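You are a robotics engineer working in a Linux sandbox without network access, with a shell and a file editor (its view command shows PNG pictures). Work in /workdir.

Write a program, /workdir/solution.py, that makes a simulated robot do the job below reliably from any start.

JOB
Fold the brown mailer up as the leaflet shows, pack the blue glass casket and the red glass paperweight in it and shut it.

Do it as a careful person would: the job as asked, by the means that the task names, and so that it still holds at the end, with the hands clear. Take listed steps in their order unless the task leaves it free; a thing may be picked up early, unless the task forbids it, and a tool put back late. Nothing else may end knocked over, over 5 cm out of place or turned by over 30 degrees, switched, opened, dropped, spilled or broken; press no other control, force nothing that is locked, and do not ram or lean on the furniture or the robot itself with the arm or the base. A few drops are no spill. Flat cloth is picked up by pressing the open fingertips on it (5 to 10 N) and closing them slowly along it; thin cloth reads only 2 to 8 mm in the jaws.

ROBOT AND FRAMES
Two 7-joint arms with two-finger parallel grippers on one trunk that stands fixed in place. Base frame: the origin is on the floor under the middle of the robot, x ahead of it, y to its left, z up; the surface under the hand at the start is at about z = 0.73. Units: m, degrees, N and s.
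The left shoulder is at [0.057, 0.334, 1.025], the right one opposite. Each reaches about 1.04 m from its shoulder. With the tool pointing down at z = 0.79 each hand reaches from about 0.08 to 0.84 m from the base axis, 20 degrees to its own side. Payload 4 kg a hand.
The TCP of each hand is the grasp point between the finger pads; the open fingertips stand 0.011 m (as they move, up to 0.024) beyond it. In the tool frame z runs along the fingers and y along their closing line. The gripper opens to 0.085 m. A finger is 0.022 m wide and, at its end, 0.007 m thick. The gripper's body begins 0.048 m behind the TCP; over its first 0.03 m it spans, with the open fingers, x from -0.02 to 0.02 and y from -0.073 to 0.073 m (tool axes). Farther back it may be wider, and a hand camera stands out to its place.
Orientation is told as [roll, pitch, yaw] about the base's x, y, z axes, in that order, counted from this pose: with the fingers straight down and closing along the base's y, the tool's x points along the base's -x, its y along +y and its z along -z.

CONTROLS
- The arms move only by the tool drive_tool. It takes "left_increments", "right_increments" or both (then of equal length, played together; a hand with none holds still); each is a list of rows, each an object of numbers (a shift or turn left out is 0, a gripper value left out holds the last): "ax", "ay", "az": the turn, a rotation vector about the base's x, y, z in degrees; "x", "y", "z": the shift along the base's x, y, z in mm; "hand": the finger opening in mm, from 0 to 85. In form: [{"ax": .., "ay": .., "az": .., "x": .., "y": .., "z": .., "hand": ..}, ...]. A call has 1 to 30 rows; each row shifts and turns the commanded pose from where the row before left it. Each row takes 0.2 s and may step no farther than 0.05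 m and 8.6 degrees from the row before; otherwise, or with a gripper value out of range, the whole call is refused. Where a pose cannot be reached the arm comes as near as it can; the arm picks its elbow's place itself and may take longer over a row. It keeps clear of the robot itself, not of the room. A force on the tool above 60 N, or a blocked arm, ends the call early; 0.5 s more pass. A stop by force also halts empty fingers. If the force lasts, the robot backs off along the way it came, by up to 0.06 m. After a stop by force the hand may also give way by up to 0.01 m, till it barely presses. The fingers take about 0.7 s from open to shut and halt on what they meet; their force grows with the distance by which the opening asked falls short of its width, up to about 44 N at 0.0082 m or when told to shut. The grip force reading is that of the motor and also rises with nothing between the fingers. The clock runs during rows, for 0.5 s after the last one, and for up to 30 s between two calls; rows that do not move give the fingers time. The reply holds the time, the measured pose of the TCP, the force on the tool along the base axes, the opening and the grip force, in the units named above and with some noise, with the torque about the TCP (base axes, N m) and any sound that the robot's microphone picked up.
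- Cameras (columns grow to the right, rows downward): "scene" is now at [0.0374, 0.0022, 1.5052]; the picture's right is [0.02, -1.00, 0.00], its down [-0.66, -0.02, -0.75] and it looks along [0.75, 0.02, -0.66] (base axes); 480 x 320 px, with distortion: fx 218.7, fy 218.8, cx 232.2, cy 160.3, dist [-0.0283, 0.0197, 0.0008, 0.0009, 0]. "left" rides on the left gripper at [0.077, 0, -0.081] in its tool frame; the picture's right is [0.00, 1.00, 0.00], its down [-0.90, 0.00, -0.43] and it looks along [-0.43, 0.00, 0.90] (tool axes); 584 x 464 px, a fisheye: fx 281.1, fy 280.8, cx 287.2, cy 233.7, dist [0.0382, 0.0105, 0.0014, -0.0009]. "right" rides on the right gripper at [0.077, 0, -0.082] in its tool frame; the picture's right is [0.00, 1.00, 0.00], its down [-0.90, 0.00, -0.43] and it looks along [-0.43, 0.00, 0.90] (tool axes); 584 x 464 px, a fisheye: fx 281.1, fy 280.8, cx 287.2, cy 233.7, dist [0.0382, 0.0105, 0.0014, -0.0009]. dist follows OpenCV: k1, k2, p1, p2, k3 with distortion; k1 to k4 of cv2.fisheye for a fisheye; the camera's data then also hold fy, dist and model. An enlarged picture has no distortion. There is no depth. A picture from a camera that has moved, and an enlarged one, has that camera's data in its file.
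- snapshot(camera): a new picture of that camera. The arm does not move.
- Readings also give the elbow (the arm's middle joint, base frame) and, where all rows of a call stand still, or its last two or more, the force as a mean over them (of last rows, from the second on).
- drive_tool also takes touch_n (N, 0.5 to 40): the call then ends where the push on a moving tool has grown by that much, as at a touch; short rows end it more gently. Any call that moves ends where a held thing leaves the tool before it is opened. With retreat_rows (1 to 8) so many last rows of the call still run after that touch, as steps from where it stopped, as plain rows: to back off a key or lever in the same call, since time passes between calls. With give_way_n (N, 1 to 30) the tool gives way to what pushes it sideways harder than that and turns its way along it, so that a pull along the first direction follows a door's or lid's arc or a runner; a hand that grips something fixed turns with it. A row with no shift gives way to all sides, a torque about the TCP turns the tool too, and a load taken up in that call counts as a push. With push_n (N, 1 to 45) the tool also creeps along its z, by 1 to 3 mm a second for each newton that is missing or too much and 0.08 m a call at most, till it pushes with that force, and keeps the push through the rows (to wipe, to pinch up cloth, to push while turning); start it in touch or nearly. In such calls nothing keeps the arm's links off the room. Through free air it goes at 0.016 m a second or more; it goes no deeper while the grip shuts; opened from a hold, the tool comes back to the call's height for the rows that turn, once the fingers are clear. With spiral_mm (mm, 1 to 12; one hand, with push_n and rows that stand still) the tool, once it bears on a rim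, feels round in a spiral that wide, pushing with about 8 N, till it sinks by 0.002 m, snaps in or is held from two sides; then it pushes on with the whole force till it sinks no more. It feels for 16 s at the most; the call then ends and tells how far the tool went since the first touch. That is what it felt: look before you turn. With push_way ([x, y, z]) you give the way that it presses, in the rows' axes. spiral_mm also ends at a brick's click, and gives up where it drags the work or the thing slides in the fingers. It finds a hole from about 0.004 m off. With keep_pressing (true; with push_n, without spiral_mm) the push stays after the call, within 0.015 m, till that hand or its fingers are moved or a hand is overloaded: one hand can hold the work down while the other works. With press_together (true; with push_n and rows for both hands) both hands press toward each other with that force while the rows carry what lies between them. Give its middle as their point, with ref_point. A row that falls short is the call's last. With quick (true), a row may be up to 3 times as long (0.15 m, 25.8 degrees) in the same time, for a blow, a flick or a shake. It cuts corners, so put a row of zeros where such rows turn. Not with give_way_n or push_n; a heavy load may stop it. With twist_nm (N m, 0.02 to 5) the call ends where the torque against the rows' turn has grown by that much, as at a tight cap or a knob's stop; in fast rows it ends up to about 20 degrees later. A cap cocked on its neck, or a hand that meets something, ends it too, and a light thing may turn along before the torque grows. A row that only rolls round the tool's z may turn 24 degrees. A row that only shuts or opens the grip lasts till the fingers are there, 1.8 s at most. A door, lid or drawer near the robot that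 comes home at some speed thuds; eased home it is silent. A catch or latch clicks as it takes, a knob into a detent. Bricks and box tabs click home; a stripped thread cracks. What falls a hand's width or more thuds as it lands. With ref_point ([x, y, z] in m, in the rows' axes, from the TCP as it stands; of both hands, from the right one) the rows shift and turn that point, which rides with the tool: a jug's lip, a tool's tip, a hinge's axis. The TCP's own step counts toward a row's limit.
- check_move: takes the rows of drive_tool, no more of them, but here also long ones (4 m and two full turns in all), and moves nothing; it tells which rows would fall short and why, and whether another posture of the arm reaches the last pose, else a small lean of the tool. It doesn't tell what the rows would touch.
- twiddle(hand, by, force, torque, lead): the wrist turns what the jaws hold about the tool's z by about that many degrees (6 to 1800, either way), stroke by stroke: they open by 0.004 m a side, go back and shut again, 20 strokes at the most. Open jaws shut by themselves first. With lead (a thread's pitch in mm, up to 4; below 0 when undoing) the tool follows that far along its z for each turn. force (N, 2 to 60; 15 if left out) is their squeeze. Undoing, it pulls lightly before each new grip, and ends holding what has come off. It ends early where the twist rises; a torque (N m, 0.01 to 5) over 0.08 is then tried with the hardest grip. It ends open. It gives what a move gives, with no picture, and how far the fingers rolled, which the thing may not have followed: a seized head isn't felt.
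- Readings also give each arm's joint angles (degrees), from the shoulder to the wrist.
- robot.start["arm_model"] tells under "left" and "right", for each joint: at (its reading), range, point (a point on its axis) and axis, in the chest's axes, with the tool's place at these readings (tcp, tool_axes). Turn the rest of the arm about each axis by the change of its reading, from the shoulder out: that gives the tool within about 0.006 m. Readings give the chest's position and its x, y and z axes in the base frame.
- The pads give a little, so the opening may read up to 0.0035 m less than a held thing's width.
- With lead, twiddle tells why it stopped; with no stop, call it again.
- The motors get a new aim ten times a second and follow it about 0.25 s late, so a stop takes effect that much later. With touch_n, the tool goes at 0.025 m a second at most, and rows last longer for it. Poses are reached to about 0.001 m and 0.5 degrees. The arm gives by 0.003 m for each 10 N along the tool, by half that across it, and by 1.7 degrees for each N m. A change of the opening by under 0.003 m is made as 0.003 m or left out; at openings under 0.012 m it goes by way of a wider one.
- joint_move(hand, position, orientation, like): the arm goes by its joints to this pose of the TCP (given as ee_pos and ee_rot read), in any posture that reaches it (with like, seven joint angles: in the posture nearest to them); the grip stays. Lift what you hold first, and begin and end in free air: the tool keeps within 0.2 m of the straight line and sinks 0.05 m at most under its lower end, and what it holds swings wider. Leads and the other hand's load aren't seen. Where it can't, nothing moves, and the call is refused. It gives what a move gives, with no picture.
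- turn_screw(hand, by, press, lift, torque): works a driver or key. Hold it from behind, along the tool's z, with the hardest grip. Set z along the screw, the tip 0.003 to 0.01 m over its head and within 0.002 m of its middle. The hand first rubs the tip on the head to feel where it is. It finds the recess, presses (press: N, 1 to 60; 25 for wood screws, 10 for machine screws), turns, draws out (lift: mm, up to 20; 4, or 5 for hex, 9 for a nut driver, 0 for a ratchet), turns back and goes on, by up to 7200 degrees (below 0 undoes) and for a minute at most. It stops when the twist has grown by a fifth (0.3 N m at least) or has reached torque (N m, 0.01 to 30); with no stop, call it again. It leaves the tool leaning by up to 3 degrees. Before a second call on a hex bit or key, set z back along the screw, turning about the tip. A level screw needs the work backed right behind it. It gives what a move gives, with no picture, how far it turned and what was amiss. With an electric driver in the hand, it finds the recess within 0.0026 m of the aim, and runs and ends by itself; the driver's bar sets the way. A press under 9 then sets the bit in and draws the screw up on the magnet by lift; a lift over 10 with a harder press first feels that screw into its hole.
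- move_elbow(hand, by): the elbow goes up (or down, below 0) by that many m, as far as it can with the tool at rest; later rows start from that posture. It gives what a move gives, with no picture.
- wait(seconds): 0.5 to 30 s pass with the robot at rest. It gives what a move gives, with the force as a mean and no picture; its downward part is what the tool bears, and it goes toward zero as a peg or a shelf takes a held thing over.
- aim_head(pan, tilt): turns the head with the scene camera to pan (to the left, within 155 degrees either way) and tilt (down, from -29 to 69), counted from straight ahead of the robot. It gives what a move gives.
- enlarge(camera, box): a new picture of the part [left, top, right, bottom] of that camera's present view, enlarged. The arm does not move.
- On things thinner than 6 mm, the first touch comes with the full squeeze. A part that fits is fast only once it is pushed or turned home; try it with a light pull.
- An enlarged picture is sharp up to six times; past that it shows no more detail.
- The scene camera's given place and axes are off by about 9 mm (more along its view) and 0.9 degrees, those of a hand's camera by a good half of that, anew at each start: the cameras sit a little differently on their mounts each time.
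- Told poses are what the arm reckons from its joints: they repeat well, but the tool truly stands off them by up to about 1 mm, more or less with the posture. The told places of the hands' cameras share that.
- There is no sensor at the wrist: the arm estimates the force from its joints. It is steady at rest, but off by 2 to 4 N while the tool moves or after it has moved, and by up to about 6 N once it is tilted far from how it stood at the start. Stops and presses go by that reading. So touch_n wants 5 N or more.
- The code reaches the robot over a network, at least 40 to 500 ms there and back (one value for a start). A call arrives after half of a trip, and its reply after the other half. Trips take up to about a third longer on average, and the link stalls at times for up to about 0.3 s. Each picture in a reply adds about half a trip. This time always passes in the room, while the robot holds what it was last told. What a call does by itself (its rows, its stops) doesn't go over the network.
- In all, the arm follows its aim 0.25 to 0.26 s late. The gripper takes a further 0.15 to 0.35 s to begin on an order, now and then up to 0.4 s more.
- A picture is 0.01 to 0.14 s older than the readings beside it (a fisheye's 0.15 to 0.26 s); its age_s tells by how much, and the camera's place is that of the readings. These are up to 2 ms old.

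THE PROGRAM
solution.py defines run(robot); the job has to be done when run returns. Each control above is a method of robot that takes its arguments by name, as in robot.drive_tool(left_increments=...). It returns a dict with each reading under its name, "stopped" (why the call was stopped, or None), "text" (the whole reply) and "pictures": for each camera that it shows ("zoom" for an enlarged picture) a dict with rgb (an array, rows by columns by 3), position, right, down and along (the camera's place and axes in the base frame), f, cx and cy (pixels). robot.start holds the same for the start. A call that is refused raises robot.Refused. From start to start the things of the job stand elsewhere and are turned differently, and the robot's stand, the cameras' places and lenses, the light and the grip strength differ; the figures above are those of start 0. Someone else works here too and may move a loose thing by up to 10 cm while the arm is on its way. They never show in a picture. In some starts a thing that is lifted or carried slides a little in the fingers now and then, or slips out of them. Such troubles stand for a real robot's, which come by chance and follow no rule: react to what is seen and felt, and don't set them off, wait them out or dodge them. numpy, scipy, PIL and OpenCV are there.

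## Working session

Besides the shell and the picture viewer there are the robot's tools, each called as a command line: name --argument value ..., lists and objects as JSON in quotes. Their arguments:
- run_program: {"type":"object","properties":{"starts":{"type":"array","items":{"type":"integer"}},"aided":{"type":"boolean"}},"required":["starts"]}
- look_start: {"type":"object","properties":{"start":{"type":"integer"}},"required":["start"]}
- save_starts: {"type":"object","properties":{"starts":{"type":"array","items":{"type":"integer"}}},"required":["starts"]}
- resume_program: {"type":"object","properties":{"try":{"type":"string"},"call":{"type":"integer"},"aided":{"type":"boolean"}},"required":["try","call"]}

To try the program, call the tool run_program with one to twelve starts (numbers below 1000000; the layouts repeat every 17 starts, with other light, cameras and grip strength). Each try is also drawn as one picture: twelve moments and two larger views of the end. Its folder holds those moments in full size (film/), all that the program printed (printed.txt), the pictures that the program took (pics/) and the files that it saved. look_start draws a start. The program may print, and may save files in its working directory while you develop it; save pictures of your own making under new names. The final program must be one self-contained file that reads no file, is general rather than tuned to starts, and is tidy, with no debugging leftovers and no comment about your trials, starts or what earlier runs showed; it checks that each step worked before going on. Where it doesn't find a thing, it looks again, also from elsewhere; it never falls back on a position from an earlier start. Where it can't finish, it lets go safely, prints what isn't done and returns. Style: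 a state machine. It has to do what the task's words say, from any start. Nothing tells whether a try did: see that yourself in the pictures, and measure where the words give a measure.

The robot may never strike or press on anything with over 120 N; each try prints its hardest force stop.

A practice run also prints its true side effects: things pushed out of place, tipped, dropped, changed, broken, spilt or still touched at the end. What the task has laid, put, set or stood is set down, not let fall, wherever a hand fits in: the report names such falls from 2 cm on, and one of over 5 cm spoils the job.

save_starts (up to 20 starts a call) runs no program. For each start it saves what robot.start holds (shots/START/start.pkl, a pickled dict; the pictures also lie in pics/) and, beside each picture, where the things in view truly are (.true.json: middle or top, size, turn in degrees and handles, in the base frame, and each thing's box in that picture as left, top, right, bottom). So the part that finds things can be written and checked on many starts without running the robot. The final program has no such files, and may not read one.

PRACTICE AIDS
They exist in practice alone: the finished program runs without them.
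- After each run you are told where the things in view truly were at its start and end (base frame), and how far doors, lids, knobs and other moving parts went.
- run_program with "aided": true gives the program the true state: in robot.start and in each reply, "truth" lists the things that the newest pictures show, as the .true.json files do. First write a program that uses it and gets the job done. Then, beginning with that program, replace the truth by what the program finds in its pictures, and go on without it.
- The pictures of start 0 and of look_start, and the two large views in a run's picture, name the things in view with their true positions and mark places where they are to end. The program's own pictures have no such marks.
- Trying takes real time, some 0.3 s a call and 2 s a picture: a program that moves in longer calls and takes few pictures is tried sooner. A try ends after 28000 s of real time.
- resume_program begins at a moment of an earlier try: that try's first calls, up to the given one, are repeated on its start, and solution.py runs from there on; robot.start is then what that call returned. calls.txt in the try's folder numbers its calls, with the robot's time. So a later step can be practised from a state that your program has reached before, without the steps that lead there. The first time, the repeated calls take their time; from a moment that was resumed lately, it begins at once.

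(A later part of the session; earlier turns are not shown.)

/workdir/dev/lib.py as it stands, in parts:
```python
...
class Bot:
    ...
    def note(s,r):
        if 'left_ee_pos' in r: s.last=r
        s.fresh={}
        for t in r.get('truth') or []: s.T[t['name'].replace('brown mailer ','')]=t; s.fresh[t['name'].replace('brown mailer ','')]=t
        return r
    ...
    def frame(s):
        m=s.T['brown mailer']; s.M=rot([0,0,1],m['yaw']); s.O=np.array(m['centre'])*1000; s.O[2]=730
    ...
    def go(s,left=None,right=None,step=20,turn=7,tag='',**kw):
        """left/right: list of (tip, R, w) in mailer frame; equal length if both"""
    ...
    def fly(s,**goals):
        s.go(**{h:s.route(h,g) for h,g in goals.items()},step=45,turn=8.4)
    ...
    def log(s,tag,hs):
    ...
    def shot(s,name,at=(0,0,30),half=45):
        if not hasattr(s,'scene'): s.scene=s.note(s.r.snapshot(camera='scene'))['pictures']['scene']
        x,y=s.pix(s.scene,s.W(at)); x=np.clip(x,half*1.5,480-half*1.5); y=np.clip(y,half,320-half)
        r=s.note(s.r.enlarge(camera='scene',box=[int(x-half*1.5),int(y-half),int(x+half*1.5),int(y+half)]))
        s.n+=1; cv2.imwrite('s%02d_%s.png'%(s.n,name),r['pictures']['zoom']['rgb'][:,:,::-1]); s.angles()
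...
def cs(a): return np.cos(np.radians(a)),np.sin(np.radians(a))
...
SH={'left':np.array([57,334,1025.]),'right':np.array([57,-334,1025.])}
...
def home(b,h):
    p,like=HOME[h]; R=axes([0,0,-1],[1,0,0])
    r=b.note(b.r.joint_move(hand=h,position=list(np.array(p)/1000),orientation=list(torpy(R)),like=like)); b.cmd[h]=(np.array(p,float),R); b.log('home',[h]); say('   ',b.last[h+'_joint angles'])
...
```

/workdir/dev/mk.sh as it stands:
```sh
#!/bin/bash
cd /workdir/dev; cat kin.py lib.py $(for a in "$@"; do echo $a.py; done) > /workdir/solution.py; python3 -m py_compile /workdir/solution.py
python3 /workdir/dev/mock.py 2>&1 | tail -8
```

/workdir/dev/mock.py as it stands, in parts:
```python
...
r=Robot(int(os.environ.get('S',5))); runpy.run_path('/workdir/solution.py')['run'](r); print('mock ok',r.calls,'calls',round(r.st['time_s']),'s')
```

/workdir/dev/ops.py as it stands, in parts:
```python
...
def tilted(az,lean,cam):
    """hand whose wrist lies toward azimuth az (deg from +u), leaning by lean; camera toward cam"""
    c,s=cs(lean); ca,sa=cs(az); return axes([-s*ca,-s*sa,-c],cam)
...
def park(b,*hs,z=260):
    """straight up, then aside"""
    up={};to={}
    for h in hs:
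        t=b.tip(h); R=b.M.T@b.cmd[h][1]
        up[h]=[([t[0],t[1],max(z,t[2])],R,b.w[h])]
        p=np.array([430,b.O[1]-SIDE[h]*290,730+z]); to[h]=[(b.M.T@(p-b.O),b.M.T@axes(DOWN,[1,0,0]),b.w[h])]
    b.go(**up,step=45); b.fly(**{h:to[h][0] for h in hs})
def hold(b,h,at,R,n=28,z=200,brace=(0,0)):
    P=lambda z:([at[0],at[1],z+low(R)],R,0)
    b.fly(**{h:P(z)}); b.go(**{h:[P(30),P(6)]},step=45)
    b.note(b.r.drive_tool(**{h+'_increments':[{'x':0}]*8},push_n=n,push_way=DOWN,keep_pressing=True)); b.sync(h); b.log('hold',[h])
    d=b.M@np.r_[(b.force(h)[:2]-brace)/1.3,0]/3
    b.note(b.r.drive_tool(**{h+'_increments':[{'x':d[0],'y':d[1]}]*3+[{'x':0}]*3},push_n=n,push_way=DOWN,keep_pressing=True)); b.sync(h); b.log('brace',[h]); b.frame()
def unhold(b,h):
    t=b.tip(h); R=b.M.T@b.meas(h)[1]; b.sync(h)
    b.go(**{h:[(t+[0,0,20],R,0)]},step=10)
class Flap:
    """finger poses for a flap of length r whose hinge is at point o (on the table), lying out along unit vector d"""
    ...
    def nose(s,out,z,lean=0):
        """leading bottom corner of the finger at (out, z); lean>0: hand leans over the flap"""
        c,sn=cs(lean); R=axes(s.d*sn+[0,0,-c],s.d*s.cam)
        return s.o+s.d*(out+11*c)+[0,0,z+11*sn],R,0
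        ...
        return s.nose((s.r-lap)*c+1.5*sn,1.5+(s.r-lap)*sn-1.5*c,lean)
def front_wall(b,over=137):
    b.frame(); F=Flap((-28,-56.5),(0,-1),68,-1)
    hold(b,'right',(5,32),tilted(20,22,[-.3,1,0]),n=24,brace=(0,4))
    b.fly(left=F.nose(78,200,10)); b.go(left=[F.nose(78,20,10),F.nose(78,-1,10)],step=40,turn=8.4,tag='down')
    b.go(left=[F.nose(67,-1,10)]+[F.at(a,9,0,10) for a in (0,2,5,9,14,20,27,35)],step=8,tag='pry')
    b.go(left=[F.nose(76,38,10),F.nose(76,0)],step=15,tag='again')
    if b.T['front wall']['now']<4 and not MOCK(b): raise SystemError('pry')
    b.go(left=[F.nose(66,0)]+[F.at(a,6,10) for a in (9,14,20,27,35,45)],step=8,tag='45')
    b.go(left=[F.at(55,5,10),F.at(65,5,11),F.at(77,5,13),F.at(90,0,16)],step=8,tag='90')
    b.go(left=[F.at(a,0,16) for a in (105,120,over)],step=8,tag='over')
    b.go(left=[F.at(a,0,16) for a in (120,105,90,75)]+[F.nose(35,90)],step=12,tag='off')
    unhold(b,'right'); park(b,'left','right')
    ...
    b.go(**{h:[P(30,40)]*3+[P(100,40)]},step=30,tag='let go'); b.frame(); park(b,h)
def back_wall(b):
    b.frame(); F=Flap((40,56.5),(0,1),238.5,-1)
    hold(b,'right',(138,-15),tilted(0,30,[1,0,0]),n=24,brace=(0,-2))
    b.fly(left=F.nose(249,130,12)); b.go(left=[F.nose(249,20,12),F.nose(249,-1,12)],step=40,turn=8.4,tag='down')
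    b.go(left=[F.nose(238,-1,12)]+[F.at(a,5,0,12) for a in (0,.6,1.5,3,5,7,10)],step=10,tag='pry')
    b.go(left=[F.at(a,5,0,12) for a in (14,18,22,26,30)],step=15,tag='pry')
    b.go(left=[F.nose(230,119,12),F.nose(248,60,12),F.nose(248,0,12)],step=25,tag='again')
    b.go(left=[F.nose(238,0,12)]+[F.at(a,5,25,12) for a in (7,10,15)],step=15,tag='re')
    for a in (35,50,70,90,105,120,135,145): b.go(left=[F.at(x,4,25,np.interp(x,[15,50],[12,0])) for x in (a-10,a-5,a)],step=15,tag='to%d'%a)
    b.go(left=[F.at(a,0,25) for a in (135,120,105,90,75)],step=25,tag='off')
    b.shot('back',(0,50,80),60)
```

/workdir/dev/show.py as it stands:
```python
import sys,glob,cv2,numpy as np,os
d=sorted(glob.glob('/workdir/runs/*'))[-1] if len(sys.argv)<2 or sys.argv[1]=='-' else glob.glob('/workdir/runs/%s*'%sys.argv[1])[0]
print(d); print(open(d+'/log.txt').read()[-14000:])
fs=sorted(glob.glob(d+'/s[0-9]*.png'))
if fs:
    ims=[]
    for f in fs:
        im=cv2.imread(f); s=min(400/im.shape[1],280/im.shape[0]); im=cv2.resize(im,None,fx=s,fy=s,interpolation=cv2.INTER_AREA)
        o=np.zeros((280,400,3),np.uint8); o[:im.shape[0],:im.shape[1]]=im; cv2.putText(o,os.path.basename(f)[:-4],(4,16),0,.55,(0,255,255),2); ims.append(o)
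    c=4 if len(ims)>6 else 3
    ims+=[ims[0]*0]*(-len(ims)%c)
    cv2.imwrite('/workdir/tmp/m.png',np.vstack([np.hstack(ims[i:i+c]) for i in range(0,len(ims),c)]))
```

```bash
cd /workdir; python3 dev/show.py | sed 's/| r F[^]]*]//; s/M\[.*//' | cut -c1-200
```

```text
/workdir/runs/025_start5
start      t=43 | l tip[-26.9 -71.3  51.8] F[-0.1 -4.   1.5]        fw=88 
to115      t=44 | l tip[-28.  -47.9  49.4] F[ 1.3 -3.4  0.9]        fw=114 
off        t=47 | l tip[ -27.9 -116.1   31.4] F[-1.1  1.4  1.8]        fw=56 
to115      t=50 | l tip[-28.  -47.   48.7] F[-1.5 -3.6  2.8]        fw=115 
off        t=52 | l tip[ -27.1 -116.    31. ] F[-2.6  1.6  1.8]        fw=59 
to115      t=54 | l tip[-27.2 -46.8  48.7] F[ 0.2 -3.9  3.2]        fw=115 
off        t=57 | l tip[ -27.3 -115.9   31.7] F[-0.3  0.9  2.1]        fw=62 
to115      t=60 | l tip[-26.9 -46.7  48.6] F[-1.3 -4.   2.4]        fw=116 
dwell5     t=65 | l tip[-26.9 -46.7  48.6] F[-1.2 -3.9  2.1]        fw=116 
off        t=68 | l tip[ -26.9 -116.    30.9] F[-0.1  1.6  1. ]        fw=67 
to115      t=71 | l tip[-26.8 -46.3  48.4] F[-1.3 -3.3  2.5]        fw=116 
dwell25    t=96 | l tip[-26.8 -46.4  48.4] F[-1.5 -3.2  2. ]        fw=116 
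off        t=99 | l tip[ -26.8 -116.2   30.9] F[-0.7  1.4  1.8]        fw=68 
to135      t=102 | l tip[-26.3 -32.1  38.6] F[-0.7 -5.2  3.9]        fw=135 lfe=-1 rfe=-1 
dwell15    t=118 | l tip[-26.3 -31.8  38.4] F[-0.4 -4.9  3.1]        fw=136 lfe=-2 rfe=-2 
off        t=121 | l tip[ -26.5 -106.5   38.4] F[-1.1 -0.3  1.2]        fw=80 lfe=-1 rfe=-1 
to135      t=124 | l tip[-26.  -32.4  38.3] F[-0.8 -3.8  5.2]        fw=135 lfe=-2 rfe=-2 
off        t=126 | l tip[ -25.9 -106.8   38.5] F[-0.2  0.4  0.8]        fw=80 lfe=-1 rfe=-1 
to150      t=130 | l tip[-26.1 -27.1  32.1] F[ -0.7 -10.9  15.6] ERR[ 2.  -3.8  3.3]        fw=144 lfe=-18 rfe=-18 
off        t=133 | l tip[ -25.4 -107.2   38.4] F[-0.8  1.1  0.6]        fw=83 lfe=-8 rfe=-8 
to150      t=136 | l tip[-26.5 -26.7  31. ] F[-0.9 -9.4 12.6] ERR[ 1.6 -3.4  2.2]        fw=145 lfe=-22 rfe=-22 
dwell10    t=147 | l tip[-26.4 -25.7  29.9] F[-1.  -7.9 10.4]        fw=147 lfe=-28 rfe=-28 
off        t=150 | l tip[ -26.5 -107.2   37.9] F[-0.6  2.3  1.3]        fw=88 lfe=-13 rfe=-13 
to165      t=153 | l tip[-25.8 -21.9  23.7] F[ -0.1 -12.5  21.8] ERR[ 2.3 -4.3  7.2]        fw=155 lfe=-52 rfe=-52 
off        t=156 | l tip[-26.  -80.   48.7] F[-1.3  1.7  1.5]        fw=90 lfe=-34 rfe=-34 
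       fw=90 lfe=-34 rfe=-34 
```

```bash
cd /workdir
python3 - <<'E'
s=open('/workdir/dev/ops.py').read()
s=s.replace("tag='over')\n","tag='over'); dwell(b)\n").replace("def front_wall(b,over=137)","def dwell(b,t=7): b.note(b.r.wait(seconds=t)); b.log('dwell',[])\ndef front_wall(b,over=141)")
i=s.index("def back_wall")
s=s[:i]+'''def back_wall1(b):
    b.frame(); F=Flap((-77,190),(-1,0),58,-1)
    hold(b,'right',(10,0),tilted(-20,25,[.3,1,0]),n=26,brace=(-4,0))
    def up(a,bite,r=133.5):
        c,s=cs(a); p,R,w=F.nose(58-bite,-.7+r*s-7*s,8); return p+[0,r*(c-1),0],R,w
    b.fly(left=F.nose(68,130,8)); b.go(left=[F.nose(68,20,8),up(0,-10)],step=40,tag='down')
    b.go(left=[up(0,1)]+[up(a,5) for a in (0,1,2.5,5,8,12,17,23,30,38)],step=10,tag='pry'); dwell(b,3)
    b.go(left=[up(25,4),up(15,2),up(15,-25)],step=20,tag='off')
    R=tilted(180,50,[0,0,1])
    def under(a,u=-120,r=133.5):
        c,s=cs(a); off=np.interp(a,[0,90],[14,9]); return [u,56.5+r*c+off*s,max(10,r*s-off*c-12)],R,0
    b.go(left=[under(10,-160),under(10)],step=15,turn=8,tag='under')
    for a in (35,55,75,95): b.go(left=[under(a-13),under(a-6),under(a)],step=15,tag='to%d'%a)
    dwell(b,5)
    b.go(left=[under(a) for a in (80,65,50,40)]+[under(40,-170)],step=25,tag='off')
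    unhold(b,'right'); park(b,'left','right')
def back_wall2(b,over=139):
    b.frame(); F=Flap((30,56.5),(0,1),238.5,1)
    hold(b,'right',(138,-15),tilted(0,30,[1,0,0]),n=24,brace=(0,-2))
    at=lambda a:F.at(a,0,np.interp(a,[50,90,105,120,135],[22,25,50,110,130]))
    b.fly(left=F.nose(175,290)); b.go(left=[at(47)],step=30,tag='down')
    for a in (70,90,105,120,over): b.go(left=[at(a-12),at(a-6),at(a)],step=15,tag='to%d'%a)
    dwell(b)
    b.go(left=[at(a) for a in (130,120,112,105,90,75,68)]+[F.nose(100,300)],step=25,tag='off')
    unhold(b,'right'); park(b,'left','right',z=300)
    b.shot('back',(0,50,80),60)
'''
open('/workdir/dev/ops.py','w').write(s)
E
cat > dev/e12.py <<'E'
def run(robot):
    b=Bot(robot); b.frame()
    for h in SH: home(b,h)
    front_wall(b)
    back_wall1(b); back_wall2(b)
E
dev/mk.sh ops e12 | tail -4
```

```text
UNREACH left [0.7 0.2 1. ] [ 13.  66.   8.   4.  -8. 115. -11.] [('run', 246), ('back_wall2', 236), ('fly', 97)]
mock ok 55 calls 110 s
```

run_program --starts '[5]' --aided true

```text
start 5: the program ran to its end; ended at 166 s after 55 calls; force stops 0; side effects: none; picture: runs/026_start5/film.png
truly, at the start (base frame, m): brown mailer middle [0.465, 0.213, 0.731], turned -93.0 degrees; blue glass casket middle [0.581, -0.246, 0.752], turned -134.0 degrees; brown mailer inside top [0.469, 0.213, 0.733], turned -93.0 degrees; red glass paperweight middle [0.513, -0.166, 0.75], turned 124.0 degrees; brown mailer left back ear middle [0.561, 0.318, 0.731], turned to 0.0 degrees (shut 90.0, open 0.0); brown mailer left wall top middle [0.475, 0.373, 0.731], turned to 0.0 degrees (shut 90.0, open 0.0); brown mailer left lid wing middle [0.65, 0.304, 0.731], turned to 0.0 degrees (shut 90.0, open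 0.0); brown mailer left inner wall middle [0.477, 0.409, 0.731], turned to 0.0 degrees (shut 90.0, open 0.0); brown mailer left outer wall middle [0.473, 0.335, 0.731], turned to -0.0 degrees (shut 90.0, open 0.0); brown mailer back wall middle [0.556, 0.208, 0.731], turned to -0.0 degrees (shut 90.0, open 0.0); brown mailer lid middle [0.645, 0.202, 0.731], turned to -0.0 degrees (shut 90.0, open 0.0); brown mailer left front ear middle [0.383, 0.328, 0.731], turned to -0.0 degrees (shut 90.0, open 0.0); brown mailer tuck flap middle [0.729, 0.197, 0.731], turned to -0.0 degrees (shut 90.0, open 0.0); brown mailer right inner wall middle [0.454, 0.017, 0.731], turned to 0.0 degrees (shut 90.0, open 0.0); order board middle [0.552, -0.212, 0.735], turned -140.0 degrees; brown mailer front wall middle [0.375, 0.218, 0.731], turned to 0.0 degrees (shut 90.0, open 0.0)
truly, at the end (base frame, m): brown mailer middle [0.46, 0.205, 0.732], turned -94.0 degrees; blue glass casket middle [0.581, -0.246, 0.752], turned -134.0 degrees; brown mailer inside top [0.464, 0.204, 0.733], turned -94.0 degrees; red glass paperweight middle [0.513, -0.166, 0.75], turned 124.0 degrees; brown mailer right inner wall middle [0.445, 0.009, 0.732], turned to -0.1 degrees (shut 90.0, open 0.0); brown mailer right front ear middle [0.39, 0.1, 0.764], turned to -0.9 degrees (shut 90.0, open 0.0); brown mailer right wall top middle [0.448, 0.045, 0.732], turned to 1.2 degrees (shut 90.0, open 0.0); brown mailer left inner wall middle [0.475, 0.401, 0.732], turned to 0.0 degrees (shut 90.0, open 0.0); brown mailer left front ear middle [0.406, 0.319, 0.764], turned to -0.9 degrees (shut 90.0, open 0.0); brown mailer left wall top middle [0.472, 0.364, 0.732], turned to -0.0 degrees (shut 90.0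, open 0.0); brown mailer right outer wall middle [0.451, 0.083, 0.732], turned to -0.0 degrees (shut 90.0, open 0.0); order board middle [0.552, -0.212, 0.735], turned -140.0 degrees; brown mailer left outer wall middle [0.469, 0.327, 0.732], turned to 0.0 degrees (shut 90.0, open 0.0); brown mailer right back ear middle [0.541, 0.088, 0.732], turned to 0.0 degrees (shut 90.0, open 0.0); brown mailer left back ear middle [0.557, 0.308, 0.732], turned to 0.1 degrees (shut 90.0, open 0.0); brown mailer front wall middle [0.398, 0.209, 0.765], turned to 80.5 degrees (shut 90.0, open 0.0)
truly, parts that move: brown mailer left back ear turns from 90 (shut) to 0 (open) degrees: 0 at the start, 0 to 0.1 on the way, 0.1 at the end; brown mailer left wall top turns from 90 (shut) to 0 (open) degrees: 0 at the start, 0 to 0 on the way, -0 at the end; brown mailer left lid wing turns from 90 (shut) to 0 (open) degrees: 0 at the start, -0.1 to 0.1 on the way, 0 at the end; brown mailer left inner wall turns from 90 (shut) to 0 (open) degrees: 0 at the start, 0 to 0 on the way, 0 at the end; brown mailer left outer wall turns from 90 (shut) to 0 (open) degrees: -0 at the start, -0 to -0 on the way, 0 at the end; brown mailer back wall turns from 90 (shut) to 0 (open) degrees: -0 at the start, -0.1 to 0.1 on the way, -0 at the end; brown mailer lid turns from 90 (shut) to 0 (open) degrees: -0 at the start, -0.1 to -0 on the way, -0 at the end; brown mailer left front ear turns from 90 (shut) to 0 (open) degrees: -0 at the start, -5.5 to -0 on the way, -0.9 at the end
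```

```bash
cd /workdir; python3 dev/show.py | sed 's/| r F[^]]*]//' | cut -c1-200 | tail -n +12
```

```text
90         t=43 | l tip[-28.3 -69.5  51.8] F[-0.7 -3.7  1.1]        fw=89 M[-0.1  1.   1. ] -94 0
over       t=45 | l tip[-27.9 -30.1  36.9] F[-0.5 -6.4  5.9]        fw=137 lfe=-3 rfe=-3 M[-0.1  1.   1. ] -94 0
dwell      t=53        fw=138 lfe=-6 rfe=-6 M[-0.1  1.   1. ] -94 0
off        t=56 | l tip[ -27.7 -103.    90. ] F[-0.8  1.7 -2. ]        fw=81 lfe=-1 rfe=-1 M[-0.1  1.   1. ] -94 0
hold       t=69 | r tip[14.4 -7.9  2.7] F[ 6.9 -5.9 25.4]       fw=81 lfe=-1 rfe=-1 M[-2.1  1.9  1. ] -94 0
brace      t=71 | r tip[14.5 -7.9  2.8] F[-5.4 -0.4 25.4]       fw=81 lfe=-1 rfe=-1 M[-2.1  1.9  1. ] -94 0
down       t=78 | l tip[-155.6  188.6    1.4] F[-2.6 -0.1  2.2]        fw=81 lfe=-1 rfe=-1 M[0. 0. 1.] -94 0
pry        t=82 | l tip[-141.2  159.6   78.3] F[ 0.1  0.1 -0.8]        fw=81 lfe=-1 rfe=-1 row=1 M[ 1.1 -0.9  1. ] -94 0
dwell      t=85        fw=81 lfe=-1 rfe=-1 row=1 M[ 1.1 -0.9  1. ] -94 0
off        t=87 | l tip[-170.4  182.8   33.8] F[-0.6  0.6  1.1]        fw=81 lfe=-1 rfe=-1 row=1 M[ 1.1 -0.9  1. ] -94 0
under      t=90 | l tip[-119.5  187.8   11. ] F[-2.1 -1.4  3.2]        fw=81 lfe=-1 rfe=-1 row=0 M[ 1.1 -0.9  1. ] -95 0
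to35       t=92 | l tip[-119.7  170.6   55.1] F[-0.6 -0.5 -1.1]        fw=81 lfe=-1 rfe=-1 row=0 M[ 1.1 -0.9  1. ] -95 0
to55       t=94 | l tip[-119.5  139.7   91. ] F[-0.7 -1.7 -0.8]        fw=81 lfe=-1 rfe=-1 row=0 M[ 1.1 -0.9  1. ] -95 0
to75       t=96 | l tip[-119.4   98.2  114.3] F[-1.  -1.  -1.1]        fw=81 lfe=-1 rfe=-1 row=0 M[ 1.1 -0.9  1. ] -95 0
to95       t=98 | l tip[-119.1   52.1  121.4] F[-2.4 -0.1  0.6]        fw=81 lfe=-1 rfe=-1 row=0 M[ 1.1 -0.9  1. ] -95 0
dwell      t=104        fw=81 lfe=-1 rfe=-1 row=0 M[ 2.1 -0.9  1. ] -95 0
off        t=107 | l tip[-169.4  164.4   64.3] F[-0.8 -2.4  0.8]        fw=81 lfe=-1 rfe=-1 row=0 M[ 2.1 -0.9  1. ] -95 0
hold       t=123 | r tip[142.5 -21.2   7.3] F[ 4.4 -4.2 25.2]       fw=81 lfe=-1 rfe=-1 rwt=2 M[-1.1  0.9  2. ] -94 0
brace      t=125 | r tip[142.5 -21.2   7.4] F[-2.2 -2.2 24. ]       fw=81 lfe=-1 rfe=-1 rwt=2 M[-1.1  0.9  2. ] -94 0
down       t=134 | l tip[ 31.  228.5 151.1] F[-1.1  0.6  1.2]        fw=81 rfe=-1 rwt=2 M[0. 0. 2.] -94 0
to70       t=137 | l tip[ 31.  148.3 199.3] F[-0.8  1.1  0.6]        fw=80 rfe=-1 rwt=2 M[0. 0. 2.] -94 0
to90       t=140 | l tip[ 32.   67.2 211.8] F[-1.2  0.4  1. ]        fw=80 lfe=-1 rfe=-1 rwt=2 M[0. 0. 2.] -94 0
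to105      t=142 | l tip[ 31.4  18.  183. ] F[-1.1  0.6  0.6]        fw=80 lfe=-1 rfe=-1 rwt=2 M[0. 0. 2.] -94 0
to120      t=144 | l tip[ 32.    2.3 112.6] F[-0.5  0.7  3.3]        fw=80 lfe=-1 rfe=-1 rwt=2 M[0. 0. 2.] -94 0
to139      t=145 | l tip[ 31.6 -15.5  72.7] F[-1.4  0.7  2.7]        fw=80 lfe=-1 rfe=-1 rwt=2 M[0. 0. 2.] -94 0
dwell      t=153        fw=80 lfe=-1 rfe=-1 rwt=2 M[0. 0. 2.] -94 0
off        t=158 | l tip[ 31.8 165.1 299.2] F[-2.3 -0.3 -0.3]        fw=80 lfe=-1 rfe=-1 rwt=2 M[0. 0. 2.] -94 0
       fw=80 lfe=-1 rfe=-1 rwt=1 M[ 3.1 -0.8  2. ] -94 0
```

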